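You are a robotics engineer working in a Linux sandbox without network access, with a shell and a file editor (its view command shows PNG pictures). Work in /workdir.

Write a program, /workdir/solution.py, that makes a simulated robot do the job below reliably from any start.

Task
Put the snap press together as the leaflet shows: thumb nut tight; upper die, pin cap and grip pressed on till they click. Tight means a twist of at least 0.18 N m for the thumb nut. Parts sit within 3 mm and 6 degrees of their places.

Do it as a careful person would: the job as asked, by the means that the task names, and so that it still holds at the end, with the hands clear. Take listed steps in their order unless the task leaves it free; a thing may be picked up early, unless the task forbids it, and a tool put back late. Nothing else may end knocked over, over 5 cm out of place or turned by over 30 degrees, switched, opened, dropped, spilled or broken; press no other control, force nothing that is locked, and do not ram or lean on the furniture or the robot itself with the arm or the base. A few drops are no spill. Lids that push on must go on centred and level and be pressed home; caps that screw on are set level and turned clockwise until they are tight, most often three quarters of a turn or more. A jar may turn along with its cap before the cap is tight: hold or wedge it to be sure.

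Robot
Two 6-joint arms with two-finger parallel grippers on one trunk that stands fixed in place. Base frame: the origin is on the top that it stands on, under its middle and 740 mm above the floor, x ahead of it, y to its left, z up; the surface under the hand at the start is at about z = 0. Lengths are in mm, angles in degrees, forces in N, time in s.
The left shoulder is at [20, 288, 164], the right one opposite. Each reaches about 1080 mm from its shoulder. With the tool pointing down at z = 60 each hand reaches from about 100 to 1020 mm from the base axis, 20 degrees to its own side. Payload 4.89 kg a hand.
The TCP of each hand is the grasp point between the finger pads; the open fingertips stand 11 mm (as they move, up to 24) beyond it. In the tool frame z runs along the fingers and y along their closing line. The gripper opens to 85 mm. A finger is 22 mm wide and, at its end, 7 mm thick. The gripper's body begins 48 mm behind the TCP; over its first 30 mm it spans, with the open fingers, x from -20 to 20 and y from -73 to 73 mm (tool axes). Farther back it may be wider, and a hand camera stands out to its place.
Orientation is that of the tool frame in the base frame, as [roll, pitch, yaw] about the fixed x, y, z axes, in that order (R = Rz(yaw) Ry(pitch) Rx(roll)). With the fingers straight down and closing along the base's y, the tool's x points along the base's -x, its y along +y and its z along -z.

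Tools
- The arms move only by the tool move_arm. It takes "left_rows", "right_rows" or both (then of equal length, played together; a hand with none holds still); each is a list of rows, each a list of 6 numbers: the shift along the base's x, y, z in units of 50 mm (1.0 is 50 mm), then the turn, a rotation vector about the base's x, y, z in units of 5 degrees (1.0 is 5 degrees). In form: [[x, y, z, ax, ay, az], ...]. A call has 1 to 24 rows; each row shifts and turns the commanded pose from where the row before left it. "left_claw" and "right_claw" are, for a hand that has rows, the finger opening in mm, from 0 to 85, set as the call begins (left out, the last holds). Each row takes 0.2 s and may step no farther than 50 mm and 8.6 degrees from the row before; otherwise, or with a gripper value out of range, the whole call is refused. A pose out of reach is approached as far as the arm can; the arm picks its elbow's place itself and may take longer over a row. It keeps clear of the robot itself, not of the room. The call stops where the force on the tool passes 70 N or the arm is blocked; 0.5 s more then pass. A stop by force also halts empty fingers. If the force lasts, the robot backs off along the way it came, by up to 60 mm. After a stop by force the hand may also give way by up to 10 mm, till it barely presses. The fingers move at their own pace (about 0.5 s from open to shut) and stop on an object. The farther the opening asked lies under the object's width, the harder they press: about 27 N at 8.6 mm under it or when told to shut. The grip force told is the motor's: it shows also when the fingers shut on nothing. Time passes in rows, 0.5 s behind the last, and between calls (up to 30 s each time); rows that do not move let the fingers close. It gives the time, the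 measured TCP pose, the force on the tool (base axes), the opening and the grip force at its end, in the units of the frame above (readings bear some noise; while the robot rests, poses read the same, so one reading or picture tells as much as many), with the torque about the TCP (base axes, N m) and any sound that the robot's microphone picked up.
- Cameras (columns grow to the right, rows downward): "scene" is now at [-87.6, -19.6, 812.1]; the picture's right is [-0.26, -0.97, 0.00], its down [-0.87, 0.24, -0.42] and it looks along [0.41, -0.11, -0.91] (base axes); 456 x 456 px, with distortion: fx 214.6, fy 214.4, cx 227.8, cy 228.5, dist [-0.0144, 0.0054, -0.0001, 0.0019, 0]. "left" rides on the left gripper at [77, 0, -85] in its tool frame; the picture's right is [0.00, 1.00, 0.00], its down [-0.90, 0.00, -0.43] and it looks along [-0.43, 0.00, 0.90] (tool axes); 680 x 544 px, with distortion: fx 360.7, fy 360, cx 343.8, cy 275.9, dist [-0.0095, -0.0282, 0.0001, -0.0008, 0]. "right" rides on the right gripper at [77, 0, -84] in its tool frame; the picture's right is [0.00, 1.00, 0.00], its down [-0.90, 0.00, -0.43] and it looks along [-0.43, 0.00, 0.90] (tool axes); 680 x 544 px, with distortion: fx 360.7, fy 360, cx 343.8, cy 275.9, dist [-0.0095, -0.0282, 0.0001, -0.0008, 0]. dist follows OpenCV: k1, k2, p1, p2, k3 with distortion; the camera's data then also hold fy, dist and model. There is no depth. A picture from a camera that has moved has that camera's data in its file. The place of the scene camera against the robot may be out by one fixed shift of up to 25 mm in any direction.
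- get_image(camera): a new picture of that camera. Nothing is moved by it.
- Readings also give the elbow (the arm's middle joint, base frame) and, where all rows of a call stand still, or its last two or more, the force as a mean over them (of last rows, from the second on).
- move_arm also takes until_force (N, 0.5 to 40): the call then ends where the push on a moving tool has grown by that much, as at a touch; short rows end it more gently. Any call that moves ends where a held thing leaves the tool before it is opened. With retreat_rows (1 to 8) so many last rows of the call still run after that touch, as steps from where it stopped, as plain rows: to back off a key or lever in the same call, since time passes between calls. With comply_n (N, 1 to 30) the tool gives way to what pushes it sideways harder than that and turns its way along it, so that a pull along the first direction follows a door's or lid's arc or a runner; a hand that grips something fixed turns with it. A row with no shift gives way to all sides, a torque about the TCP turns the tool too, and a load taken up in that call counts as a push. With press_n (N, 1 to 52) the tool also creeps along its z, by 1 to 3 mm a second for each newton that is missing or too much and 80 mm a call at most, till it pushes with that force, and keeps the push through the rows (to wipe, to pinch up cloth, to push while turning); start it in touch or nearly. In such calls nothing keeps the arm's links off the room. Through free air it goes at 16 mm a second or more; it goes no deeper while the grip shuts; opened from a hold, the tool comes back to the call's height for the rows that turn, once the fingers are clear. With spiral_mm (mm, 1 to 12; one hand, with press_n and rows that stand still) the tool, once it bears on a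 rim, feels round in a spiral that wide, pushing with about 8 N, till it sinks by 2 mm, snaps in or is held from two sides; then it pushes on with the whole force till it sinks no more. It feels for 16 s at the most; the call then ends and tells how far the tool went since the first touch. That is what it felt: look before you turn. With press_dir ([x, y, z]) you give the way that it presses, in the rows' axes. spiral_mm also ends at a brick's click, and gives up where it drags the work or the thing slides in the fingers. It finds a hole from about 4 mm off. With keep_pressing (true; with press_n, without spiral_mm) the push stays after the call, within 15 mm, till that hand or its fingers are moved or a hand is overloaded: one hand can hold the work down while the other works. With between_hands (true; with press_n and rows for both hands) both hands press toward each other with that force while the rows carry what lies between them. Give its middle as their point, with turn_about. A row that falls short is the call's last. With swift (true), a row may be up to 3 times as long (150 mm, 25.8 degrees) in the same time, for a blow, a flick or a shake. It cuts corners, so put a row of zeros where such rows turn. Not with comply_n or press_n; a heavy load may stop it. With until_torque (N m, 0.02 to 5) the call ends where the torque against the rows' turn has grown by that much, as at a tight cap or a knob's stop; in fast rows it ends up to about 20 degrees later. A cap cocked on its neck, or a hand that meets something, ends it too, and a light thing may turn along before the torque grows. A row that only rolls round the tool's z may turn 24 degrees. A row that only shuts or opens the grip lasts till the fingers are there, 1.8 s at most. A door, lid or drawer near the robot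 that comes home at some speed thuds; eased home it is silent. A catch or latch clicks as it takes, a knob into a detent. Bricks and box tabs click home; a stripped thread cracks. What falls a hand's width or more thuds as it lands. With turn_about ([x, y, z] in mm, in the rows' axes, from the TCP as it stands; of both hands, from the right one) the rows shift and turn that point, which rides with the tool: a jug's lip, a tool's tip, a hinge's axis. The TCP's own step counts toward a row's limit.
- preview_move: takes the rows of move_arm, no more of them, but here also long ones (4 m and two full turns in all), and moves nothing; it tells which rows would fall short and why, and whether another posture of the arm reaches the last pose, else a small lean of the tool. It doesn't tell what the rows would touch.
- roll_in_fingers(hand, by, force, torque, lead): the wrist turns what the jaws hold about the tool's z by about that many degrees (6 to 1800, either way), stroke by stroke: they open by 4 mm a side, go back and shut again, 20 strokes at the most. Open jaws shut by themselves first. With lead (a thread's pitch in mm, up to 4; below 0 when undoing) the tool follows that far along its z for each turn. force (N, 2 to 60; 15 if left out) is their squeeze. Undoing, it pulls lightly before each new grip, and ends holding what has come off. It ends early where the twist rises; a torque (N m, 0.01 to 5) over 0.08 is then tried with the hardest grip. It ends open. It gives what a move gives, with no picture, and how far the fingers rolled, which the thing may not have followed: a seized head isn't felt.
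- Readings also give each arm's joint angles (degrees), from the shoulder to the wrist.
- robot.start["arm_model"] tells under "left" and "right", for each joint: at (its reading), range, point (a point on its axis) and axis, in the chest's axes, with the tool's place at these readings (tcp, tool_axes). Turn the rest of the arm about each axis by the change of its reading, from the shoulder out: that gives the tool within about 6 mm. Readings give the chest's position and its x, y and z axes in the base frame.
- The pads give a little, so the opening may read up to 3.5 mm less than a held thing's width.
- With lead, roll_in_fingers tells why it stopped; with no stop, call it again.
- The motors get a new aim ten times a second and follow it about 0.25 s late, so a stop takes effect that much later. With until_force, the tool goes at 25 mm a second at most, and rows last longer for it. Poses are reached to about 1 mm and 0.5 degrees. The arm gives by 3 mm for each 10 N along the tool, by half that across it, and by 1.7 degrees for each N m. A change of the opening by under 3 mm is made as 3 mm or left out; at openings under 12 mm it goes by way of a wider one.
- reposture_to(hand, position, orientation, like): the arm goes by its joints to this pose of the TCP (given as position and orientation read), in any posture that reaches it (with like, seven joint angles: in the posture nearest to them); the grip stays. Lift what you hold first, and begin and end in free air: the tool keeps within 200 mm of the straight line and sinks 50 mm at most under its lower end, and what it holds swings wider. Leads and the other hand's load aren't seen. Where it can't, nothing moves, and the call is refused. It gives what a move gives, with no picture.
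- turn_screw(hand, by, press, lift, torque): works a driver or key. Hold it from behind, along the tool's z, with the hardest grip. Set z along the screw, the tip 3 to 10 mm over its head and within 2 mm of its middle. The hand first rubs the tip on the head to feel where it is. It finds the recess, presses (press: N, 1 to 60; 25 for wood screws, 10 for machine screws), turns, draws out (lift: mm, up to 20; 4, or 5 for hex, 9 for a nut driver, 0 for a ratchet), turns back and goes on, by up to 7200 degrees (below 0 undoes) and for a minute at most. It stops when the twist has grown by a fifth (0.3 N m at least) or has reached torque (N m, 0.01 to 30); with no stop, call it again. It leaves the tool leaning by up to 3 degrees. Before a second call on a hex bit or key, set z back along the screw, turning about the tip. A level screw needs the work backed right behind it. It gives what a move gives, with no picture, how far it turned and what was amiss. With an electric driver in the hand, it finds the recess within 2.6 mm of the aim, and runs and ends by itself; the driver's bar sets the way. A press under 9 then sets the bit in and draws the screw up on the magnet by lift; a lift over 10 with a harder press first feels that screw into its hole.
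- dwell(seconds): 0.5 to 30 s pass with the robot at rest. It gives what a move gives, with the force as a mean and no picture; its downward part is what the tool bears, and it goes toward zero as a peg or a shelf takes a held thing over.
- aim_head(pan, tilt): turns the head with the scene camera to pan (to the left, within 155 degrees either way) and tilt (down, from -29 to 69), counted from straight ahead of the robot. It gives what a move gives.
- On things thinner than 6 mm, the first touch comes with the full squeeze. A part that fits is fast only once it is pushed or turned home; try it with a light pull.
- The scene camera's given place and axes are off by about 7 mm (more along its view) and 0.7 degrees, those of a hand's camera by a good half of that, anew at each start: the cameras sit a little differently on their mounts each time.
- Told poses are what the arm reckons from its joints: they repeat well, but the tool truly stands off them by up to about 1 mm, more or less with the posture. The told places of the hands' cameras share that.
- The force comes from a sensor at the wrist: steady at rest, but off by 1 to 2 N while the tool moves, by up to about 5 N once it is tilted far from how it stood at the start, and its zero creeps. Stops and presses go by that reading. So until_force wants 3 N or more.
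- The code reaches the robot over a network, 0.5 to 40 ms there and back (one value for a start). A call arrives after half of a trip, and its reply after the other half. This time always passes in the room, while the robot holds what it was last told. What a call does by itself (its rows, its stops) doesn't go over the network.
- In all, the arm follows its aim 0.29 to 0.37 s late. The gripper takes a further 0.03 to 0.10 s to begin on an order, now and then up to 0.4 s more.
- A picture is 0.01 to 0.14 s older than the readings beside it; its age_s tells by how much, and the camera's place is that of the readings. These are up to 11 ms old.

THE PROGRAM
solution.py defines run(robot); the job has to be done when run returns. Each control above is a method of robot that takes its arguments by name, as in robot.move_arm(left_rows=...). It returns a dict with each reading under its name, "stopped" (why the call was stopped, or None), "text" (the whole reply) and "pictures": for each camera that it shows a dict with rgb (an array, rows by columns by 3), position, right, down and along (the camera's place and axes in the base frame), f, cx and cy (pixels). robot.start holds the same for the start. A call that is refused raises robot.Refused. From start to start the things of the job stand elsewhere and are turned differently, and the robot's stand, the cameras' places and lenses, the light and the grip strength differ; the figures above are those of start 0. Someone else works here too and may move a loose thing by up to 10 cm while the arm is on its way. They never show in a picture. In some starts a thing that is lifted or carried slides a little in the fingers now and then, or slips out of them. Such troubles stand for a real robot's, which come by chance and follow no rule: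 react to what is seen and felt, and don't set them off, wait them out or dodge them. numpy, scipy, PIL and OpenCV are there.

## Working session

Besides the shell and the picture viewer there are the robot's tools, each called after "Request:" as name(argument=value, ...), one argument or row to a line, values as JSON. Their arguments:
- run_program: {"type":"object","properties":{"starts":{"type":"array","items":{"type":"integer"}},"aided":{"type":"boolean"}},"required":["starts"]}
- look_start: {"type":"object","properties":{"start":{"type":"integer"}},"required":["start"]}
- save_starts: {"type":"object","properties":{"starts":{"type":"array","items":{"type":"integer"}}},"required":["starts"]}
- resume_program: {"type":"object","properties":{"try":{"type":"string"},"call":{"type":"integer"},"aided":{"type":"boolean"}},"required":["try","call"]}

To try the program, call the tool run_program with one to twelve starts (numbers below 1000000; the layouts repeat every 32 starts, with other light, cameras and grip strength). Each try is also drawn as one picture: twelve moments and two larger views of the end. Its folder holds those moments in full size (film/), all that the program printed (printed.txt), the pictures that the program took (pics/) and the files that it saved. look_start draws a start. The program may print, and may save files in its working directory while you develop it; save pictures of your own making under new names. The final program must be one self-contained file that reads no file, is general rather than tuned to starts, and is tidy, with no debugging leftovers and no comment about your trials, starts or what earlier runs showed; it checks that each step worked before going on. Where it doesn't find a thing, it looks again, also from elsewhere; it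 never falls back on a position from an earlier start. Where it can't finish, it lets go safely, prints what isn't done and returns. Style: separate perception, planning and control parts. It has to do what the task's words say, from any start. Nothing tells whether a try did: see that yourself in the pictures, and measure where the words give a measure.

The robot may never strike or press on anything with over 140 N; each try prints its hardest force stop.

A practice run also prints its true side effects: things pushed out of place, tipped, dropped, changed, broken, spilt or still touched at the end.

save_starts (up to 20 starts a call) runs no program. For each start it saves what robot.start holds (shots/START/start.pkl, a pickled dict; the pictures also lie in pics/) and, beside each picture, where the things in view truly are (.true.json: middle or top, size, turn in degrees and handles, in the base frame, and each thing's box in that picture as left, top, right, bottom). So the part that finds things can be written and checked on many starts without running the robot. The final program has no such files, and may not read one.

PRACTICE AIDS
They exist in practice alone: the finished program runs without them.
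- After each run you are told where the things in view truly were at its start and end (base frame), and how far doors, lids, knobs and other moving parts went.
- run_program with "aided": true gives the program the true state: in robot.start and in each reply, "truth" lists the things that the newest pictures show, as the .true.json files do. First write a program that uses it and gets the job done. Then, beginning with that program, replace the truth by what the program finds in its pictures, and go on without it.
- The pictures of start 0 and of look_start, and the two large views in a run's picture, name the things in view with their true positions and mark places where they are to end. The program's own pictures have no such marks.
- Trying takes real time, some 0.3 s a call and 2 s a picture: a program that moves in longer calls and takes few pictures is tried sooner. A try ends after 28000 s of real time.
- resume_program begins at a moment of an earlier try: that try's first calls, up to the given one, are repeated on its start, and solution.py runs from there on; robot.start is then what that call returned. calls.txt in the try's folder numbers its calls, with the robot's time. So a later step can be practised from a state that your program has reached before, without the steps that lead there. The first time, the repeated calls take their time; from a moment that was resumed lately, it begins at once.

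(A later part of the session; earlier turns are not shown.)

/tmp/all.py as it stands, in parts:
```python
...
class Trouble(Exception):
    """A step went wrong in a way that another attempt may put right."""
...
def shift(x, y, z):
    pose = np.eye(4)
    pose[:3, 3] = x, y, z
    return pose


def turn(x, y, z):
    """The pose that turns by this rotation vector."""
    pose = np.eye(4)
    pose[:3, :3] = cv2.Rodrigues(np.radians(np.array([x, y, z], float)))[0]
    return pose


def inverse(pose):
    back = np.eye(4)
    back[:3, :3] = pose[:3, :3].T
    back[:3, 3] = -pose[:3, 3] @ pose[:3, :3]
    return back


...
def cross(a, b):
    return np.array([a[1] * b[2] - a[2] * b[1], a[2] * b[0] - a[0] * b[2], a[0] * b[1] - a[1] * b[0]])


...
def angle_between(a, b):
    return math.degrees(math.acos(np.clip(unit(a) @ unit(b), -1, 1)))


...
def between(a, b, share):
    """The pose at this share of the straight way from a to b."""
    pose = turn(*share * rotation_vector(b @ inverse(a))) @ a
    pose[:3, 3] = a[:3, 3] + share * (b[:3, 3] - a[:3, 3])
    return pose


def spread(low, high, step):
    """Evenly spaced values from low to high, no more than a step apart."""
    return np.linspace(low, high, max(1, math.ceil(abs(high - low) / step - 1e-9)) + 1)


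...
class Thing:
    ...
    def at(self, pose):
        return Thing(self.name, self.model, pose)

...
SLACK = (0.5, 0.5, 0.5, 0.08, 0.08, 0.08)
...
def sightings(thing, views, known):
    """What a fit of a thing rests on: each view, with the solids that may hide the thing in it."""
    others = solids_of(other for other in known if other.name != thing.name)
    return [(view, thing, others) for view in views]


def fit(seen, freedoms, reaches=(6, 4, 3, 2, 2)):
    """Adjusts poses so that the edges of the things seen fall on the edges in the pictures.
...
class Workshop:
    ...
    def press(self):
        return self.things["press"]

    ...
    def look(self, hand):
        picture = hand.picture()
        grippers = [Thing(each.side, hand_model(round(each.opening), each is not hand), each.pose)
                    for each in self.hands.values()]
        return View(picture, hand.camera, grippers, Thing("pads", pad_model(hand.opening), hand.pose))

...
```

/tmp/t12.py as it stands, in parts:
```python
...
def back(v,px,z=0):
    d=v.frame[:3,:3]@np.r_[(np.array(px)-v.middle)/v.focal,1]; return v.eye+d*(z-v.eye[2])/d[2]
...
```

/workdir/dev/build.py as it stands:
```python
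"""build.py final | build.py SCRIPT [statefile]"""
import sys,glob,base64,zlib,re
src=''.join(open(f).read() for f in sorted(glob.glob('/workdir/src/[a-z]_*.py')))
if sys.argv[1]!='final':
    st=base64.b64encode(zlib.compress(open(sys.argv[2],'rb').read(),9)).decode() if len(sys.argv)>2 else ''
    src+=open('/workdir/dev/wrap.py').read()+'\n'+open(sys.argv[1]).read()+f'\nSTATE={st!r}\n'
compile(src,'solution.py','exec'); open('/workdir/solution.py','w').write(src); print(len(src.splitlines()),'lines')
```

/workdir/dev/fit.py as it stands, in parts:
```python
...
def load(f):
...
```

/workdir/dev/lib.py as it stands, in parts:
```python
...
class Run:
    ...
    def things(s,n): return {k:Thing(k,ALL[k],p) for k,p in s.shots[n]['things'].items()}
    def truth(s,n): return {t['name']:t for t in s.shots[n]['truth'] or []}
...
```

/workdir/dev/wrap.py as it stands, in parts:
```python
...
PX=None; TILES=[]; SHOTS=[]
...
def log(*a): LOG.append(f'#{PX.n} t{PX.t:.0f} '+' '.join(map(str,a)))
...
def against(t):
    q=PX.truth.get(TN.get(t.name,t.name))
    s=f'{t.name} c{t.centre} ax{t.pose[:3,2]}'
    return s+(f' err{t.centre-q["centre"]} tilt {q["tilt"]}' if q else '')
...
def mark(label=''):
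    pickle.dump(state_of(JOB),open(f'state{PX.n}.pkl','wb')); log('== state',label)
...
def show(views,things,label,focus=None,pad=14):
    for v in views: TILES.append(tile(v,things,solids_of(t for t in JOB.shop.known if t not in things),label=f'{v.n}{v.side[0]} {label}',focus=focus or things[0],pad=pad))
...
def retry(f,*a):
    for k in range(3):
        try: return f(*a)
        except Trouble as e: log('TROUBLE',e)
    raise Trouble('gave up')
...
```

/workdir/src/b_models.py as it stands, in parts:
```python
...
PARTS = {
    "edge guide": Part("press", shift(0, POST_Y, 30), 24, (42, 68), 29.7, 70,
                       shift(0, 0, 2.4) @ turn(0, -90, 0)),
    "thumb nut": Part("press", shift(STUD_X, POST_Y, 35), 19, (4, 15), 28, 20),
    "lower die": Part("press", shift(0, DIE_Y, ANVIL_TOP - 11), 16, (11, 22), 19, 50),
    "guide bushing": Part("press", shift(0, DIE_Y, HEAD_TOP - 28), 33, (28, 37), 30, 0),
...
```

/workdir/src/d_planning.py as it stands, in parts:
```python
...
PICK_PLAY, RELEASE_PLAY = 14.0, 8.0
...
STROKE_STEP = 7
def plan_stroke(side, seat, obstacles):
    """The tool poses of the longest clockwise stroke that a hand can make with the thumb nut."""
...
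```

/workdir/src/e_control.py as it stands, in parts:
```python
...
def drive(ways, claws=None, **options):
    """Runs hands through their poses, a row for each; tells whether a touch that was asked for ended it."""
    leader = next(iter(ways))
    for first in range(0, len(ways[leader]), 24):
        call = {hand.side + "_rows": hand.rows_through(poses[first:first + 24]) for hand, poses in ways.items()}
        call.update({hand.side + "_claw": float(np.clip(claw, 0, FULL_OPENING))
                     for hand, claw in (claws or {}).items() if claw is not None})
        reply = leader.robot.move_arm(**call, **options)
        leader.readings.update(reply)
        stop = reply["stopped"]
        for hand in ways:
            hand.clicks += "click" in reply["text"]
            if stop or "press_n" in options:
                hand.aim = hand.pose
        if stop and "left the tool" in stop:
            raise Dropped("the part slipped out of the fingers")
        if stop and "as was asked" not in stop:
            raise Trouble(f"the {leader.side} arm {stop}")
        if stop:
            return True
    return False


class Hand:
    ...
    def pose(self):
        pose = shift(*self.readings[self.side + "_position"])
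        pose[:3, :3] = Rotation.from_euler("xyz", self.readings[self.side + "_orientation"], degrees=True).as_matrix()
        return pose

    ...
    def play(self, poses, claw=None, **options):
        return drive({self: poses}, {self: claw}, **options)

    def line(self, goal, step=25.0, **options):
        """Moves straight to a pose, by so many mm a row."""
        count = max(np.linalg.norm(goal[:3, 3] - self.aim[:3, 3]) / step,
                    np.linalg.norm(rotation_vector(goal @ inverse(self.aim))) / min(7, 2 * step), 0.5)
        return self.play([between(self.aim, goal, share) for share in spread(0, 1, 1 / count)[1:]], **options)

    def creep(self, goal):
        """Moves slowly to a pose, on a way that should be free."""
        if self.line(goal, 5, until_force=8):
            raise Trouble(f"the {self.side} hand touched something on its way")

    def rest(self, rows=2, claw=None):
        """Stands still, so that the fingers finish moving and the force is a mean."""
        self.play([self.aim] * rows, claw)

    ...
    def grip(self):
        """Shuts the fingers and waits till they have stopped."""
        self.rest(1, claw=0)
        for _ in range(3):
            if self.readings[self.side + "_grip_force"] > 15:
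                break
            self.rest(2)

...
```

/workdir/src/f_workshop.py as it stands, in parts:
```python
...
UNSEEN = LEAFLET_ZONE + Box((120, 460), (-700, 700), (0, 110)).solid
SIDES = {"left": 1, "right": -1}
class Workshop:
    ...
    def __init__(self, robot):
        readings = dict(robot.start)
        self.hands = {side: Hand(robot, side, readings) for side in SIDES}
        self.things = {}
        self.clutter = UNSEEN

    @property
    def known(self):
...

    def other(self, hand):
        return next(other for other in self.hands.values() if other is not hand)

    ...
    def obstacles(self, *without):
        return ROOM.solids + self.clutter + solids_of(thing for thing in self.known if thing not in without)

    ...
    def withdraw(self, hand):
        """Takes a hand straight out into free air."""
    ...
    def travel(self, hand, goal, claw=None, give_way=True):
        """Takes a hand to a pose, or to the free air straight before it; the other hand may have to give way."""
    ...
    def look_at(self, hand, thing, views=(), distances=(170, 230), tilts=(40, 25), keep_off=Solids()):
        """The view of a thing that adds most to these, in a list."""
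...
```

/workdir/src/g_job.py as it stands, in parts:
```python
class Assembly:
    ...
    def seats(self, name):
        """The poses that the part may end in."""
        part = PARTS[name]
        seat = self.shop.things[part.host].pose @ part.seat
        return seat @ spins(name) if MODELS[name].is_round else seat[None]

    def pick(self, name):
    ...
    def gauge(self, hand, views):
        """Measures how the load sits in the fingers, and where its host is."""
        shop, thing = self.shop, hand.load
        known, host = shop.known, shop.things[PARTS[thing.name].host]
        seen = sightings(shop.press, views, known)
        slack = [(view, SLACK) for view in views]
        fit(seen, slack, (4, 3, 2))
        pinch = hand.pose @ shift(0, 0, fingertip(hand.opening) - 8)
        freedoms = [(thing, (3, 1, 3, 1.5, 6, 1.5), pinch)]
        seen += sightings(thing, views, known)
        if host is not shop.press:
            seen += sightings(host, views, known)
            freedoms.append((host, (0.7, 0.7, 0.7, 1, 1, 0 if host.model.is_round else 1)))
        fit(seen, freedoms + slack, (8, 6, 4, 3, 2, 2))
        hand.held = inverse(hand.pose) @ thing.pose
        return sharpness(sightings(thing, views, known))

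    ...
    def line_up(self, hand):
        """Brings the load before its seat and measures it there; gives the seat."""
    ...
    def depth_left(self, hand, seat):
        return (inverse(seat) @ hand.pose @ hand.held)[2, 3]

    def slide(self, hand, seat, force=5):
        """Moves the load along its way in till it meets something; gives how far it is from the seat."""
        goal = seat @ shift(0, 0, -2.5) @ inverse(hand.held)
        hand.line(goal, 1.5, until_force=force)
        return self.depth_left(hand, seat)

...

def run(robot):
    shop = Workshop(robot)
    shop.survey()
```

```bash
cd /workdir && sed -i 's/if stop and "as was asked" not in stop:/if stop and "asked" not in stop:/' src/e_control.py && cat > dev/s/s5.py <<'E'
def script(job,shop):
    h=shop.hands['left']; nut=shop.things['thumb nut']
    h.aim=h.pose; log(PX.start.get('text','')[:300])
    seat=shop.press.pose@PARTS['thumb nut'].seat
    ax=shift(*seat[:3,3])@shift(.4,-.9,0)
    sw=lambda p,a: ax@turn(0,0,a)@inverse(ax)@p
    hd=lambda: round(math.degrees(math.atan2(h.pose[1,2],h.pose[0,2])),1)
    h.rest(3); log(hd(),h.torque)
    h.rest(1,claw=36); log(hd(),h.torque)
    h.play([sw(h.aim,a) for a in range(7,71,7)]); h.rest(2); t0=h.torque; log(hd(),h.torque)
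    h.grip(); log('gripped',hd(),h.torque-t0)
    for k in range(26):
        h.play([sw(h.aim,-1.0)]); log(hd(),(h.torque-t0)[2].round(2),h.force,[l for l in PX.last['text'].splitlines() if 'sound' in l or 'crack' in l])
    for k in range(10):
        h.play([sw(h.aim,1.0)]); log(hd(),(h.torque-t0)[2].round(2))
    h.rest(1,claw=36); shop.look(h); log(PX.truth['thumb nut'])
E
python3 dev/build.py dev/s/s5.py runs/017_start5/state222.pkl
```

```text
1907 lines
```

Request:
resume_program(
  try="018_start5",
  call=238,
  aided=true,
)

```text
start 5: the program ran to its end; ended at 535 s after 44 calls; force stops 0; side effects: none; picture: runs/019_start5/film.png
truly, at the start (base frame, mm): lower die middle [388.0, 224.0, 31.0], turned 93.0 degrees; edge guide middle [357.0, -256.0, 29.0], turned 2.0 degrees; guide bushing middle [257.0, 258.0, 27.0], turned 147.0 degrees; return spring middle [301.0, 205.0, 21.0], turned 13.0 degrees; ram middle [383.0, 314.0, 53.0], turned 93.0 degrees; press lever middle [431.0, -233.0, 40.0], turned -88.0 degrees; pivot pin middle [275.0, -183.0, 34.0], turned 92.0 degrees; thumb nut middle [216.0, 399.0, 8.0], turned 38.0 degrees; upper die middle [268.0, 218.0, 16.0], turned 93.0 degrees; pin cap middle [313.0, -258.0, 15.0], turned 156.0 degrees; lever grip middle [316.0, -399.0, 12.0], turned 115.0 degrees; press leaflet middle [585.0, -240.0, 133.0], turned -90.0 degrees; small neck band middle [500.0, 347.0, 2.0], its own corners [[465.0, 268.0, 1.0], [531.0, 267.0, 1.0], [534.0, 268.0, 2.0], [468.0, 268.0, 3.0]], 56% lying open; lever board middle [357.0, -251.0, 15.0], turned -88.0 degrees; press frame middle [330.0, 30.0, 98.0], turned -90.0 degrees; small parts board middle [325.0, 266.0, 15.0],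 turned -87.0 degrees
truly, at the end (base frame, mm): lower die middle [388.0, 224.0, 31.0], turned 93.0 degrees; edge guide middle [326.0, 35.0, 41.0], turned -90.0 degrees; return spring middle [301.0, 205.0, 21.0], turned 13.0 degrees; ram middle [383.0, 314.0, 53.0], turned 93.0 degrees; press lever middle [432.0, -231.0, 40.0], turned -88.0 degrees; pivot pin middle [275.0, -183.0, 34.0], turned 93.0 degrees; thumb nut middle [261.0, 35.0, 42.0], turned -119.0 degrees; upper die middle [268.0, 218.0, 16.0], turned 93.0 degrees; pin cap middle [315.0, -257.0, 15.0], turned 157.0 degrees; lever grip middle [316.0, -399.0, 12.0], turned 115.0 degrees; press frame middle [331.0, 30.0, 98.0], turned -90.0 degrees; small parts board middle [325.0, 266.0, 15.0], turned -87.0 degrees; lever board middle [358.0, -249.0, 15.0], turned -87.0 degrees; orange shorts middle [275.0, -495.0, 42.0], its own corners (two of the hem, then the upper outer ends) [[227.0, -467.0, 1.0], [261.0, -551.0, 1.0], [313.0, -519.0, 4.0], [312.0, -470.0, 1.0]], the middle of its top edge [349.0, -475.0, 2.0], 19% lying open; press leaflet middle [585.0, -240.0, 133.0], turned -90.0 degrees; small neck band middle [500.0, 347.0, 2.0], its own corners [[465.0, 268.0, 1.0], [531.0, 267.0, 1.0], [534.0, 268.0, 2.0], [468.0, 268.0, 3.0]], 56% lying open
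```

```bash
cd /workdir && cat runs/019*/log.txt | cut -c1-200
```

```text
#222 t494 t: 493.5
left_position: [255.8, 43.9, 63.1]
left_orientation: [180.0, 35.7, 117.5]
left_contact_force: [-0.4, -0.6, 0.8]
left_wrist_torque: [0.25, -0.05, -0.29]
left_opening: 27.6
left_grip_force: 43.6
left_joint angles: [34.3, 8.3, 0.0, 156.4, 197.1, 74.1, -23.5]
left_elbow: [107.1, 380.1, 585.2]
r
#223 t495 -61.7 [ 0.24 -0.28 -0.04]
#224 t497 -61.6 [ 0.26  0.   -0.03]
#226 t500 8.4 [-0.15 -0.04 -0.26]
#227 t502    [move_arm] {'left_claw': 0.0} l:p[249.1  32.9  63.3] F[-2.3  4.6  1.4] T[-0.01 -0.03 -0.14] o28.1 g43.5 stop= 
#227 t502 gripped 8.5 [0.14 0.01 0.12]
#228 t502 8.3 0.46 [-0.7  4.7 -0.7] []
#229 t503 7.2 0.47 [-0.3  5.4 -1. ] []
#230 t504 6.3 0.39 [-0.3  0.4 -0.9] []
#231 t505 5.3 0.38 [-1.   0.7  0. ] []
#232 t506 4.2 0.37 [-0.8  1.3  0. ] []
#233 t507 3.5 0.46 [ 1.   4.  -0.9] []
#234 t507 2.3 0.45 [ 1.4  1.1 -0.9] []
#235 t508 1.3 0.41 [-3.4  1.   1.9] []
#236 t509 0.1 0.29 [-1.   3.6  0.5] []
#237 t510 -0.7 0.44 [ 0.3  2.  -1. ] []
#238 t511 -2.0 0.37 [ 1.7  0.5 -0.8] []
#239 t512 -3.1 0.3 [-0.8  0.1  0.9] []
#240 t513 -3.9 0.31 [-1.6  1.5  1.7] []
#241 t513 -5.1 0.21 [ 2.7 -0.2 -0.4] []
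#242 t514 -6.1 0.22 [-1.2  1.2  0.5] []
#243 t515 -7.0 0.28 [-2.2  1.1  1.7] []
#244 t516 -8.1 0.3 [2.3 0.4 0.9] []
#245 t517 -8.9 0.14 [ 3.1 -0.8 -0.8] []
#246 t518 -9.9 0.31 [ 0.7  0.3 -0.4] []
#247 t519 -10.7 -0.05 [2.5 1.  1. ] []
#248 t520 -12.0 0.24 [ 3.9 -0.3 -0.3] []
#249 t520 -12.9 0.2 [1.3 1.5 1.4] []
#250 t521 -14.3 0.07 [-2.1  0.8  2.3] []
#251 t522 -15.5 0.04 [-2.3  2.3  2.7] []
#252 t523 -16.0 0.09 [ 3.5 -0.4 -0.1] []
#253 t524 -17.3 0.2 [-1.   0.2  1.6] []
#254 t525 -16.9 -0.24
#255 t526 -15.8 -0.36
#256 t526 -15.0 -0.31
#257 t527 -13.9 -0.26
#258 t528 -12.5 -0.26
#259 t529 -12.1 -0.33
#260 t530 -10.6 -0.31
#261 t531 -9.7 0.09
#262 t532 -8.6 -0.28
#263 t533 -7.6 0.01
#266 t535 {'name': 'thumb nut', 'centre': [261.0, 35.0, 42.0], 'size': [28.0, 27.0, 15.0], 'yaw': -119.0, 'tilt': 0, 'foot_top_z': [35.0, 50.0]}
#266 t535 end
```

```bash
cd /workdir && cat > dev/s/s5.py <<'E'
def script(job,shop):
    h=shop.hands['left']; nut=shop.things['thumb nut']
    h.aim=h.pose
    seat=shop.press.pose@PARTS['thumb nut'].seat
    ax=shift(*seat[:3,3])@shift(.4,-.5,0)
    sw=lambda p,a: ax@turn(0,0,a)@inverse(ax)@p
    hd=lambda: round(math.degrees(math.atan2(h.pose[1,2],h.pose[0,2])),1)
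    def yaw(): h.robot.get_image(camera='left'); return PX.truth['thumb nut']['yaw'],PX.truth['press frame']['yaw']
    h.rest(1,claw=36); log(hd(),h.torque,yaw())
    h.play([sw(h.aim,a) for a in range(7,106,7)]); h.rest(2)
    for d in (-4,-8,-12,-20,-20,6,10,-20,-20):
        t0=h.torque; h.grip(); t1=h.torque; o=h.opening
        h.play([sw(h.aim,a) for a in spread(0,d,2)[1:]]); t2=h.torque; h.rest(3); t3=h.torque; f=h.force
        h.rest(1,claw=36); t4=h.torque; f=f-h.force
        r=cross(h.pose[:3,3]-seat[:3,3],f)[2]/1000
        log(d,hd(),'o',o,'Tz',[t[2] for t in(t0,t1,t2,t3,t4)],'f',f,'twist',round(t3[2]-t4[2]+r,2),yaw())
E
python3 dev/build.py dev/s/s5.py runs/017_start5/state222.pkl
```

```text
1907 lines
```

Request:
resume_program(
  try="018_start5",
  call=238,
  aided=true,
)

```text
start 5: the program ran to its end; ended at 549 s after 49 calls; force stops 0; side effects: none; picture: runs/020_start5/film.png
truly, at the start (base frame, mm): lower die middle [388.0, 224.0, 31.0], turned 93.0 degrees; edge guide middle [357.0, -256.0, 29.0], turned 2.0 degrees; guide bushing middle [257.0, 258.0, 27.0], turned 147.0 degrees; return spring middle [301.0, 205.0, 21.0], turned 13.0 degrees; ram middle [383.0, 314.0, 53.0], turned 93.0 degrees; press lever middle [431.0, -233.0, 40.0], turned -88.0 degrees; pivot pin middle [275.0, -183.0, 34.0], turned 92.0 degrees; thumb nut middle [216.0, 399.0, 8.0], turned 38.0 degrees; upper die middle [268.0, 218.0, 16.0], turned 93.0 degrees; pin cap middle [313.0, -258.0, 15.0], turned 156.0 degrees; lever grip middle [316.0, -399.0, 12.0], turned 115.0 degrees; press leaflet middle [585.0, -240.0, 133.0], turned -90.0 degrees; small neck band middle [500.0, 347.0, 2.0], its own corners [[465.0, 268.0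, 1.0], [531.0, 267.0, 1.0], [534.0, 268.0, 2.0], [468.0, 268.0, 3.0]], 56% lying open; lever board middle [357.0, -251.0, 15.0], turned -88.0 degrees; press frame middle [330.0, 30.0, 98.0], turned -90.0 degrees; small parts board middle [325.0, 266.0, 15.0], turned -87.0 degrees
truly, at the end (base frame, mm): lower die middle [388.0, 224.0, 31.0], turned 93.0 degrees; edge guide middle [325.0, 36.0, 41.0], turned -90.0 degrees; guide bushing middle [257.0, 258.0, 27.0], turned 147.0 degrees; return spring middle [301.0, 205.0, 21.0], turned 13.0 degrees; ram middle [383.0, 314.0, 53.0], turned 93.0 degrees; press lever middle [432.0, -231.0, 40.0], turned -88.0 degrees; pivot pin middle [275.0, -183.0, 34.0], turned 93.0 degrees; thumb nut middle [260.0, 35.0, 42.0], turned -142.0 degrees; upper die middle [268.0, 218.0, 16.0], turned 93.0 degrees; pin cap middle [315.0, -257.0, 15.0], turned 157.0 degrees; lever grip middle [316.0, -399.0, 12.0], turned 115.0 degrees; press frame middle [330.0, 30.0, 98.0], turned -90.0 degrees; small parts board middle [325.0, 266.0, 15.0], turned -87.0 degrees; lever board middle [358.0, -249.0, 15.0], turned -87.0 degrees; orange shorts middle [275.0, -495.0, 42.0], its own corners (two of the hem, then the upper outer ends) [[227.0, -467.0, 1.0], [261.0, -551.0, 1.0], [313.0, -519.0, 4.0], [312.0, -470.0, 1.0]], the middle of its top edge [349.0, -475.0, 2.0], 19% lying open; small neck band middle [500.0, 347.0, 2.0], its own corners [[465.0, 268.0, 1.0], [531.0, 267.0, 1.0], [534.0, 268.0, 2.0], [468.0, 268.0, 3.0]], 56% lying open
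```

```bash
cd /workdir && cat runs/020*/log.txt | grep -v move_arm | sed 's/np.float64//g' | cut -c1-200
```

```text
#224 t495 -61.5 [ 0.24 -0.03 -0.02] (-122.0, -90.0)
#231 t504 -4 39.2 o 28.1 Tz [(-0.17), (-0.2), (0.22), (-0.04), (-0.19)] f [ 0.2 -1.1 -0.1] twist 0.16 (-125.0, -90.0)
#236 t509 -8 32.0 o 28.1 Tz [(-0.19), (-0.18), (0.07), (-0.09), (-0.18)] f [-0.4  3.7  0.1] twist 0.05 (-126.0, -90.0)
#241 t515 -12 19.9 o 28.1 Tz [(-0.18), (-0.18), (0.0), (-0.1), (-0.21)] f [-0.7  4.9  0.4] twist 0.06 (-126.0, -90.0)
#246 t521 -20 -0.7 o 26.8 Tz [(-0.21), (-0.18), (0.36), (-0.04), (-0.18)] f [-0.2 -0.3 -0.6] twist 0.14 (-140.0, -90.0)
#251 t527 -20 -20.5 o 27.1 Tz [(-0.18), (-0.07), (0.13), (-0.25), (-0.18)] f [-1.1  0.1  2.6] twist -0.07 (-141.0, -90.0)
#256 t532 6 -14.8 o 28.1 Tz [(-0.18), (-0.26), (-0.36), (-0.23), (-0.19)] f [ 1.2 -1.9 -0.1] twist -0.02 (-141.0, -90.0)
#261 t537 10 -4.7 o 28.1 Tz [(-0.19), (-0.17), (-0.34), (-0.16), (-0.24)] f [ 3.5 -0.8 -0.1] twist 0.08 (-140.0, -90.0)
#266 t543 -20 -24.5 o 27.6 Tz [(-0.24), (-0.07), (-0.03), (-0.38), (-0.19)] f [-0.6 -0.1  2.3] twist -0.19 (-141.0, -90.0)
#271 t549 -20 -44.7 o 27.6 Tz [(-0.19), (-0.1), (0.38), (0.14), (-0.08)] f [ 1.  -2.2 -0.1] twist 0.23 (-142.0, -90.0)
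#271 t549 end
```

```bash
cd /workdir && python3 - <<'E'
p='src/f_workshop.py'; s=open(p).read()
s=s.replace('''        self.things = {}
        self.clutter = UNSEEN
''','''        self.things = {}
        self.mounted = ["press board"]
        self.clutter = UNSEEN
''')
s=s.replace('''    def other(self, hand):''','''    def move_press(self, pose):
        """Notes a new pose of the press, and with it of all that is mounted on it."""
        move = pose @ inverse(self.press.pose)
        for name in ["press", *self.mounted]:
            self.things[name].pose = move @ self.things[name].pose

    def other(self, hand):''')
open(p,'w').write(s)

p='src/g_job.py'; s=open(p).read()
s=s.replace('''        seen = sightings(shop.press, views, known)
        slack = [(view, SLACK) for view in views]
        fit(seen, slack, (4, 3, 2))
''','''        slack = [(view, SLACK) for view in views]
        press = shop.press.at(shop.press.pose)
        fit(sightings(press, views, known), [(press, (3, 3, 0, 0, 0, 1.5))] + slack, (10, 6, 4, 3, 2))
        shop.move_press(press.pose)
        seen = sightings(shop.press, views, known)
''')
a=s.index('    def slide(self'); b=s.index('def run(robot)')
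s=s[:a]+'''    def slide(self, hand, seat, force=6):
        """Moves the load along its way in till it meets something; gives how far it is from the seat."""
        goal = seat @ shift(0, 0, -2.5) @ inverse(hand.held)
        hand.line(goal, 2.5, until_force=force)
        return self.depth_left(hand, seat)

    def release(self, hand):
        thing = hand.load
        thing.pose = hand.pose @ hand.held
        hand.load = None
        hand.rest(1, claw=PARTS[thing.name].width + RELEASE_PLAY)
        self.shop.withdraw(hand)

    def set_in(self, name, short=0.0):
        hand = self.pick(name)
        seat = self.line_up(hand)
        left = self.slide(hand, seat) - short
        if left > 2:
            raise Trouble(f"the {name} stops {left:.1f} mm short")
        self.release(hand)
        self.shop.things[name].pose = seat @ shift(0, 0, short)
        self.shop.mounted.append(name)

    def stroke(self, hand, poses, twist):
        """Turns the nut through these poses and goes back.

        Gives whether the twist was reached, and how far aside the nut seems to be from where it was taken to be.
        """
        width, free = PARTS["thumb nut"].width, hand.force
        hand.grip()
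        if abs(hand.opening - width) > 3.5:
            hand.rest(1, claw=width + RELEASE_PLAY)
            raise Trouble("the fingers missed the thumb nut")
        push = hand.force - free
        reached = hand.play(poses[1:], until_torque=twist)
        push += hand.force
        hand.rest(1, claw=width + RELEASE_PLAY)
        push -= hand.force
        got_to = np.argmin([angle_between(pose[:3, 1], hand.pose[:3, 1]) for pose in poses])
        hand.play(poses[got_to::-1])
        return reached, push * (0.06, 0.06, 0)

    def tighten(self):
        """Screws the thumb nut down till it resists in two strokes running, then firmly home."""
        shop = self.shop
        nut, seat = shop.things["thumb nut"], self.seats("thumb nut")[0]
        side, poses = max(((side, plan_stroke(side, seat, shop.obstacles(nut))) for side in SIDES),
                          key=lambda plan: len(plan[1]))
        hand, resisted = shop.hands[side], 0
        shop.travel(hand, poses[0], PARTS[nut.name].width + RELEASE_PLAY)
        hand.creep(poses[0])
        for _ in range(3200 // (STROKE_STEP * (len(poses) - 1))):
            reached, aside = self.stroke(hand, poses, 0.24)
            poses = [shift(*aside) @ pose for pose in poses]
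            hand.play(poses[:1])
            resisted = resisted + 1 if reached else 0
            if resisted == 2:
                break
        slow = [between(a, b, share / 4) for a, b in zip(poses[:6], poses[1:]) for share in range(4)]
        self.stroke(hand, slow, 0.42)
        nut.pose = seat
        shop.withdraw(hand)


'''+s[b:]
open(p,'w').write(s)
E
cat > dev/s/s6.py <<'E'
def script(job,shop):
    h=shop.hands['left']; h.aim=h.pose
    shop.things['thumb nut'].pose=job.seats('thumb nut')[0]
    shop.mounted+=['edge guide','thumb nut']
    shop.withdraw(h)
    for n in ('lower die','guide bushing','return spring','ram'):
        retry(job.set_in,n); mark(n+' done')
        v=shop.look_at(shop.hands['left'],shop.things[n]); show(v,[shop.things[n],shop.press],n,pad=40)
        log(against(shop.things[n]),PX.truth[n])
E
python3 dev/build.py dev/s/s6.py runs/017_start5/state222.pkl
```

```text
1951 lines
```

Request:
resume_program(
  try="020_start5",
  call=270,
  aided=true,
)

```text
start 5: the program ran to its end; ended at 763 s after 136 calls; force stops 0; side effects: none; picture: runs/021_start5/film.png
truly, at the start (base frame, mm): lower die middle [388.0, 224.0, 31.0], turned 93.0 degrees; edge guide middle [357.0, -256.0, 29.0], turned 2.0 degrees; guide bushing middle [257.0, 258.0, 27.0], turned 147.0 degrees; return spring middle [301.0, 205.0, 21.0], turned 13.0 degrees; ram middle [383.0, 314.0, 53.0], turned 93.0 degrees; press lever middle [431.0, -233.0, 40.0], turned -88.0 degrees; pivot pin middle [275.0, -183.0, 34.0], turned 92.0 degrees; thumb nut middle [216.0, 399.0, 8.0], turned 38.0 degrees; upper die middle [268.0, 218.0, 16.0], turned 93.0 degrees; pin cap middle [313.0, -258.0, 15.0], turned 156.0 degrees; lever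 grip middle [316.0, -399.0, 12.0], turned 115.0 degrees; press leaflet middle [585.0, -240.0, 133.0], turned -90.0 degrees; small neck band middle [500.0, 347.0, 2.0], its own corners [[465.0, 268.0, 1.0], [531.0, 267.0, 1.0], [534.0, 268.0, 2.0], [468.0, 268.0, 3.0]], 56% lying open; lever board middle [357.0, -251.0, 15.0], turned -88.0 degrees; press frame middle [330.0, 30.0, 98.0], turned -90.0 degrees; small parts board middle [325.0, 266.0, 15.0], turned -87.0 degrees
truly, at the end (base frame, mm): lower die middle [319.0, -21.0, 40.0], turned 140.0 degrees; edge guide middle [298.0, 39.0, 41.0], turned -91.0 degrees; guide bushing middle [466.0, -44.0, 13.0], turned 171.0 degrees; return spring middle [410.0, -52.0, 11.0], turned 14.0 degrees; ram middle [430.0, 16.0, 10.0], turned -41.0 degrees; press lever middle [432.0, -231.0, 40.0], turned -88.0 degrees; pivot pin middle [275.0, -183.0, 34.0], turned 93.0 degrees; thumb nut middle [233.0, 40.0, 42.0], turned -141.0 degrees; upper die middle [268.0, 218.0, 16.0], turned 93.0 degrees; pin cap middle [315.0, -257.0, 15.0], turned 157.0 degrees; lever grip middle [316.0, -399.0, 12.0], turned 115.0 degrees; press frame middle [303.0, 34.0, 98.0], turned -91.0 degrees; lever board middle [358.0, -249.0, 15.0], turned -87.0 degrees; small parts board middle [326.0, 266.0, 15.0], turned -87.0 degrees; press leaflet middle [585.0, -240.0, 133.0], turned -90.0 degrees; small neck band middle [500.0, 347.0, 2.0], its own corners [[465.0, 268.0, 1.0], [531.0, 267.0, 1.0], [534.0, 268.0, 2.0], [468.0, 268.0, 3.0]], 56% lying open
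```

```bash
cd /workdir && cat runs/021*/log.txt | sed 's/np.float64//g' | cut -c1-260
```

```text
#230 t544   search 0.50 lower die c[388.37 224.23  29.72] ax[-0.    0.08  1.  ] err[ 0.37  0.23 -1.28] tilt 0 1s
#230 t544   plan left tcp[  6.87 -11.91  35.94] pick h124 t56 camup set h140 t60 camup 3s
#234 t554   follow 0.53 d[-0.76 -0.76 -0.27] lower die c[387.6  223.47  29.45] ax[0.   0.07 1.  ] err[-0.4  -0.53 -1.55] tilt 0
#240 t561   follow 0.45 d[-0.09  0.24 -0.5 ] lower die c[387.51 223.71  28.95] ax[0.02 0.05 1.  ] err[-0.49 -0.29 -2.05] tilt 0
#242 t563    [move_arm] {'left_claw': 0.0} l:p[395.7 213.5  54.4] F[ 0.7  1.9 -0.3] T[-0.23  0.    0.41] o19.2 g44.1 stop= 
#243 t565   picked lower die opening 19.2 cpu 7s
#243 t565 == state picked lower die
#251 t583   gauge 0.56 views 2 d[ 2.43  0.33 -0.91] r[-0.14  3.17 -0.21] slack [-0.24 -0.2  -0.11] [-0.24  0.85  0.14] lower die c[331.19  -4.54  61.2 ] ax[ 0.04 -0.04  1.  ] err[0.19 0.46 1.2 ] tilt 3 | host [0. 0. 0.]
#253 t587   slide left -0.27 F[0.3 1.6 4.9]
#255 t590 == state lower die done
#259 t594 lower die c[330.73  -3.41  43.  ] ax[-0.  0.  1.] err[-0.27 -0.41  1.  ] tilt 0 {'name': 'lower die', 'centre': [331.0, -3.0, 42.0], 'size': [19.0, 19.0, 23.0], 'yaw': 110.0, 'tilt': 0, 'foot_top_z': [30.0, 53.0]}
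#267 t606   search 0.68 guide bushing c[257.2  258.04  26.35] ax[-0.   -0.03  1.  ] err[ 0.2   0.04 -0.65] tilt 0 2s
#267 t606   plan left tcp[-0.   -0.   52.99] pick h80 t2 camup set h-86 t0 camdn 2s
#270 t613   follow 0.65 d[-0.17 -0.32  0.24] guide bushing c[257.03 257.72  26.59] ax[-0. -0.  1.] err[ 0.03 -0.28 -0.41] tilt 0
#276 t620   follow 0.64 d[-0.11  0.03  0.01] guide bushing c[256.92 257.75  26.6 ] ax[ 0. -0.  1.] err[-0.08 -0.25 -0.4 ] tilt 0
#278 t623    [move_arm] {'left_claw': 0.0} l:p[256.7 257.8  61.1] F[-0.8  0.3  3.5] T[ 0.03 -0.01  0.01] o30.8 g43.2 stop= 
#279 t625   picked guide bushing opening 30.8 cpu 6s
#279 t625 == state picked guide bushing
#283 t632   gauge 0.62 views 1 d[ 0.21 -0.01  0.15] r[ 0.04 -0.18  0.  ] slack [-0.    0.02  0.04] guide bushing c[330.7   -3.38 152.85] ax[-0.  0.  1.] err[-0.3   0.62 -0.15] tilt 0 | host [0. 0. 0.]
#285 t644    [move_arm] {'until_force': 6} l:p[331.5  -3.5 155.1] F[ 0.1 -0.1  1. ] T[ 0.   -0.01  0.02] o30.8 g43.6 stop=stopped in row 15 (left hand): ASKED 
#285 t644   slide left -0.05 F[ 0.1 -0.1  1. ]
#286 t646    [move_arm] {'left_claw': 38.0} l:p[331.5  -3.5 155.1] F[-0.1 -0.1  0.4] T[ 0.01 -0.01  0.02] o37.9 g0.0 stop= {'heard': 'thud'}
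#287 t647 == state guide bushing done
#290 t649 guide bushing c[331.52  -3.29 120.5 ] ax[-0.  0.  1.] err[-95.48   8.71 107.5 ] tilt 79 {'name': 'guide bushing', 'centre': [427.0, -12.0, 13.0], 'size': [31.0, 29.0, 37.0], 'yaw': -45.0, 'tilt': 79, 'foot_top_z': [-10.0, 35.0]}
#297 t661   search 0.63 return spring c[302.02 204.96  20.11] ax[-0.01 -0.01 -1.  ] err[ 1.02 -0.04 -0.89] tilt 0 1s
#297 t661   plan left tcp[ 0.    0.   32.16] pick h-126 t1 camup set h-86 t0 camdn 0s
#300 t664   follow 0.40 d[-0.1  -0.16 -0.12] return spring c[301.92 204.8   19.99] ax[0.   0.01 1.  ] err[ 0.92 -0.2  -1.01] tilt 0
#306 t672   follow 0.40 d[-0.28 -0.12 -0.02] return spring c[301.64 204.68  19.97] ax[-0.01  0.01  1.  ] err[ 0.64 -0.32 -1.03] tilt 0
#311 t679    [move_arm] {'left_claw': 0.0} l:p[302.  205.3  38.9] F[0.  0.3 0.2] T[-0.04  0.    0.01] o21.1 g43.7 stop= 
#312 t680   picked return spring opening 21.1 cpu 3s
#312 t680 == state picked return spring
#316 t687   gauge 0.49 views 1 d[-0.68  0.64  0.23] r[-0.12  0.67  0.01] slack [-0.03 -0.06  0.08] return spring c[332.57  -2.84 156.63] ax[ 0.01 -0.01  1.  ] err[ 0.57 -0.84 -1.37] tilt 1 | host [ -0.09 -35.   101.95]
#319 t698   slide left -2.06 F[0.4 0.1 0.4]
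#321 t702 == state return spring done
#324 t704 return spring c[330.78  -1.72 147.7 ] ax[-0.  0.  1.] err[-72.22  23.28 121.7 ] tilt 99 {'name': 'return spring', 'centre': [403.0, -25.0, 26.0], 'size': [21.0, 20.0, 26.0], 'yaw': -147.0, 'tilt': 99, 'foot_top_z': [11.0, 42.0]}
#331 t714   search 0.47 ram c[385.95 311.41  51.32] ax[-0.06  0.05  1.  ] err[ 2.95 -2.59 -1.68] tilt 180 1s
#331 t714   plan left tcp[ 0.  -0.  91.6] pick h-42 t5 camdn set h-21 t0 camdn 0s
#334 t719   follow 0.41 d[-0.03  0.45 -0.02] ram c[385.91 311.86  51.31] ax[-0.06  0.05  1.  ] err[ 2.91 -2.14 -1.69] tilt 180
#340 t726   follow 0.43 d[ 0.01 -0.02  0.01] ram c[385.93 311.84  51.32] ax[-0.06  0.05  1.  ] err[ 2.93 -2.16 -1.68] tilt 180
#343 t730    [move_arm] {'left_claw': 0.0} l:p[383.3 314.3  97.9] F[0.  0.4 0.3] T[ 0.08  0.02 -0.02] o24.8 g44.4 stop= 
#344 t732   picked ram opening 24.8 cpu 3s
#344 t732 == state picked ram
#349 t739   gauge 0.55 views 1 d[ 2.53  1.81 -0.83] r[-2.12  1.5   0.05] slack [ 0.03 -0.07  0.06] ram c[330.14   1.7  211.02] ax[-0.   -0.04  1.  ] err[ 0.14 -0.3  -0.98] tilt 176 | host [ -0.04 -35.04 101.98]
#353 t757   slide left -2.69 F[ 0.  -0.2 -0.9]
#355 t760 == state ram done
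#358 t762 ram c[330.82  -1.99 123.13] ax[-0.  0.  1.] err[-99.18 -17.99 113.13] tilt 94 {'name': 'ram', 'centre': [430.0, 16.0, 10.0], 'size': [25.0, 25.0, 90.0], 'yaw': -41.0, 'tilt': 94, 'foot_top_z': [-11.0, 31.0]}
#358 t762 end
```

View /workdir/runs/021_start5/film.png

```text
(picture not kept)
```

View /workdir/runs/021_start5/tiles0.jpg

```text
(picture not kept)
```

```bash
cd /workdir && python3 - <<'E'
import pickle
for e in pickle.load(open('runs/021_start5/shots.pkl','rb')):
    T={t['name']:t for t in e['truth']}
    print(e['n'],e['side'],*[(k,T[k]['centre'],T[k]['yaw'],T[k]['tilt']) for k in('press frame','lower die','guide bushing') if k in T])
E
```

```text
227 left ('press frame', [303.0, 34.0, 98.0], -91.0, 0) ('lower die', [388.0, 224.0, 31.0], 93.0, 0) ('guide bushing', [257.0, 258.0, 27.0], 147.0, 0)
230 left ('press frame', [303.0, 34.0, 98.0], -91.0, 0) ('lower die', [388.0, 224.0, 31.0], 93.0, 0) ('guide bushing', [257.0, 258.0, 27.0], 147.0, 0)
234 left ('press frame', [303.0, 34.0, 98.0], -91.0, 0) ('lower die', [388.0, 224.0, 31.0], 93.0, 0) ('guide bushing', [257.0, 258.0, 27.0], 147.0, 0)
240 left ('press frame', [303.0, 34.0, 98.0], -91.0, 0) ('lower die', [388.0, 224.0, 31.0], 93.0, 0) ('guide bushing', [257.0, 258.0, 27.0], 147.0, 0)
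248 left ('press frame', [303.0, 34.0, 98.0], -91.0, 0) ('lower die', [331.0, -5.0, 60.0], 110.0, 3) ('guide bushing', [257.0, 258.0, 27.0], 147.0, 0)
251 right ('press frame', [303.0, 34.0, 98.0], -91.0, 0) ('lower die', [331.0, -5.0, 60.0], 110.0, 3) ('guide bushing', [257.0, 258.0, 27.0], 147.0, 0)
259 left ('press frame', [303.0, 34.0, 98.0], -91.0, 0) ('lower die', [331.0, -3.0, 42.0], 110.0, 0) ('guide bushing', [257.0, 258.0, 27.0], 147.0, 0)
263 left ('press frame', [303.0, 34.0, 98.0], -91.0, 0) ('lower die', [331.0, -3.0, 42.0], 110.0, 0) ('guide bushing', [257.0, 258.0, 27.0], 147.0, 0)
267 left ('press frame', [303.0, 34.0, 98.0], -91.0, 0) ('lower die', [331.0, -3.0, 42.0], 110.0, 0) ('guide bushing', [257.0, 258.0, 27.0], 147.0, 0)
270 left ('press frame', [303.0, 34.0, 98.0], -91.0, 0) ('lower die', [331.0, -3.0, 42.0], 110.0, 0) ('guide bushing', [257.0, 258.0, 27.0], 147.0, 0)
276 left ('press frame', [303.0, 34.0, 98.0], -91.0, 0) ('lower die', [331.0, -3.0, 42.0], 110.0, 0) ('guide bushing', [257.0, 258.0, 27.0], 147.0, 0)
283 left ('press frame', [303.0, 34.0, 98.0], -91.0, 0) ('lower die', [331.0, -3.0, 42.0], 110.0, 0) ('guide bushing', [331.0, -4.0, 153.0], 87.0, 0)
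290 left ('press frame', [303.0, 34.0, 98.0], -91.0, 0) ('lower die', [318.0, -20.0, 40.0], 141.0, 90) ('guide bushing', [427.0, -12.0, 13.0], -45.0, 79)
293 left ('press frame', [303.0, 34.0, 98.0], -91.0, 0) ('lower die', [318.0, -20.0, 40.0], 141.0, 90)
297 left ('press frame', [303.0, 34.0, 98.0], -91.0, 0) ('lower die', [318.0, -20.0, 40.0], 141.0, 90)
300 left ('press frame', [303.0, 34.0, 98.0], -91.0, 0) ('lower die', [318.0, -20.0, 40.0], 141.0, 90) ('guide bushing', [427.0, -12.0, 13.0], -45.0, 79)
306 left ('press frame', [303.0, 34.0, 98.0], -91.0, 0) ('lower die', [318.0, -20.0, 40.0], 141.0, 90)
316 left ('press frame', [303.0, 34.0, 98.0], -91.0, 0) ('lower die', [318.0, -20.0, 40.0], 141.0, 90) ('guide bushing', [427.0, -12.0, 13.0], -45.0, 79)
324 left ('press frame', [303.0, 34.0, 98.0], -91.0, 0) ('lower die', [318.0, -20.0, 40.0], 141.0, 90) ('guide bushing', [427.0, -12.0, 13.0], -46.0, 79)
327 left ('press frame', [303.0, 34.0, 98.0], -91.0, 0) ('lower die', [318.0, -20.0, 40.0], 141.0, 90)
331 left ('press frame', [303.0, 34.0, 98.0], -91.0, 0) ('lower die', [318.0, -20.0, 40.0], 141.0, 90) ('guide bushing', [427.0, -12.0, 13.0], -46.0, 79)
334 left ('press frame', [303.0, 34.0, 98.0], -91.0, 0) ('lower die', [318.0, -20.0, 40.0], 141.0, 90)
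340 left ('press frame', [303.0, 34.0, 98.0], -91.0, 0) ('lower die', [318.0, -20.0, 40.0], 141.0, 90)
349 left ('press frame', [303.0, 34.0, 98.0], -91.0, 0) ('lower die', [318.0, -20.0, 40.0], 141.0, 90) ('guide bushing', [427.0, -12.0, 13.0], -46.0, 79)
358 left ('press frame', [303.0, 34.0, 98.0], -91.0, 0) ('lower die', [319.0, -21.0, 40.0], 140.0, 90) ('guide bushing', [466.0, -44.0, 13.0], 171.0, 79)
```

```bash
cd /workdir && python3 - <<'E'
import pickle
T={}
for e in pickle.load(open('runs/013_start5/shots.pkl','rb')):
    for t in e['truth'] or []: T.setdefault(t['name'],t)
for k,t in T.items(): print(k,t['centre'],t['size'],t.get('foot_top_z'),t['tilt'])
E
tail -2 runs/020_start5/calls.txt
```

```text
lower die [388.0, 224.0, 31.0] [19.0, 19.0, 23.0] [19.0, 42.0] 0
edge guide [326.0, 36.0, 41.0] [30.0, 164.0, 21.0] [30.0, 51.0] 0
guide bushing [257.0, 258.0, 27.0] [31.0, 29.0, 37.0] [8.0, 45.0] 0
return spring [301.0, 205.0, 21.0] [21.0, 20.0, 26.0] [8.0, 34.0] 0
ram [383.0, 314.0, 53.0] [25.0, 25.0, 90.0] [8.0, 98.0] 180
press lever [432.0, -231.0, 40.0] [69.0, 14.0, 172.0] [-28.0, 107.0] 65
pivot pin [275.0, -183.0, 34.0] [19.0, 19.0, 52.0] [8.0, 61.0] 180
thumb nut [216.0, 399.0, 8.0] [28.0, 27.0, 15.0] [0.0, 15.0] 0
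upper die [268.0, 218.0, 16.0] [14.0, 14.0, 16.0] [8.0, 24.0] 180
pin cap [315.0, -257.0, 15.0] [20.0, 20.0, 14.0] [8.0, 22.0] 0
lever grip [316.0, -399.0, 12.0] [25.0, 25.0, 72.0] [-5.0, 29.0] 89
press frame [330.0, 30.0, 98.0] [220.0, 190.0, 196.0] [0.0, 196.0] 0
small parts board [325.0, 266.0, 15.0] [170.0, 190.0, 30.0] [0.0, 30.0] 0
286 548.9 s move_arm
287 548.9 s get_imageTraceback (most recent call last):
  File "<stdin>", line 5, in <module>
KeyError: 'size'
```

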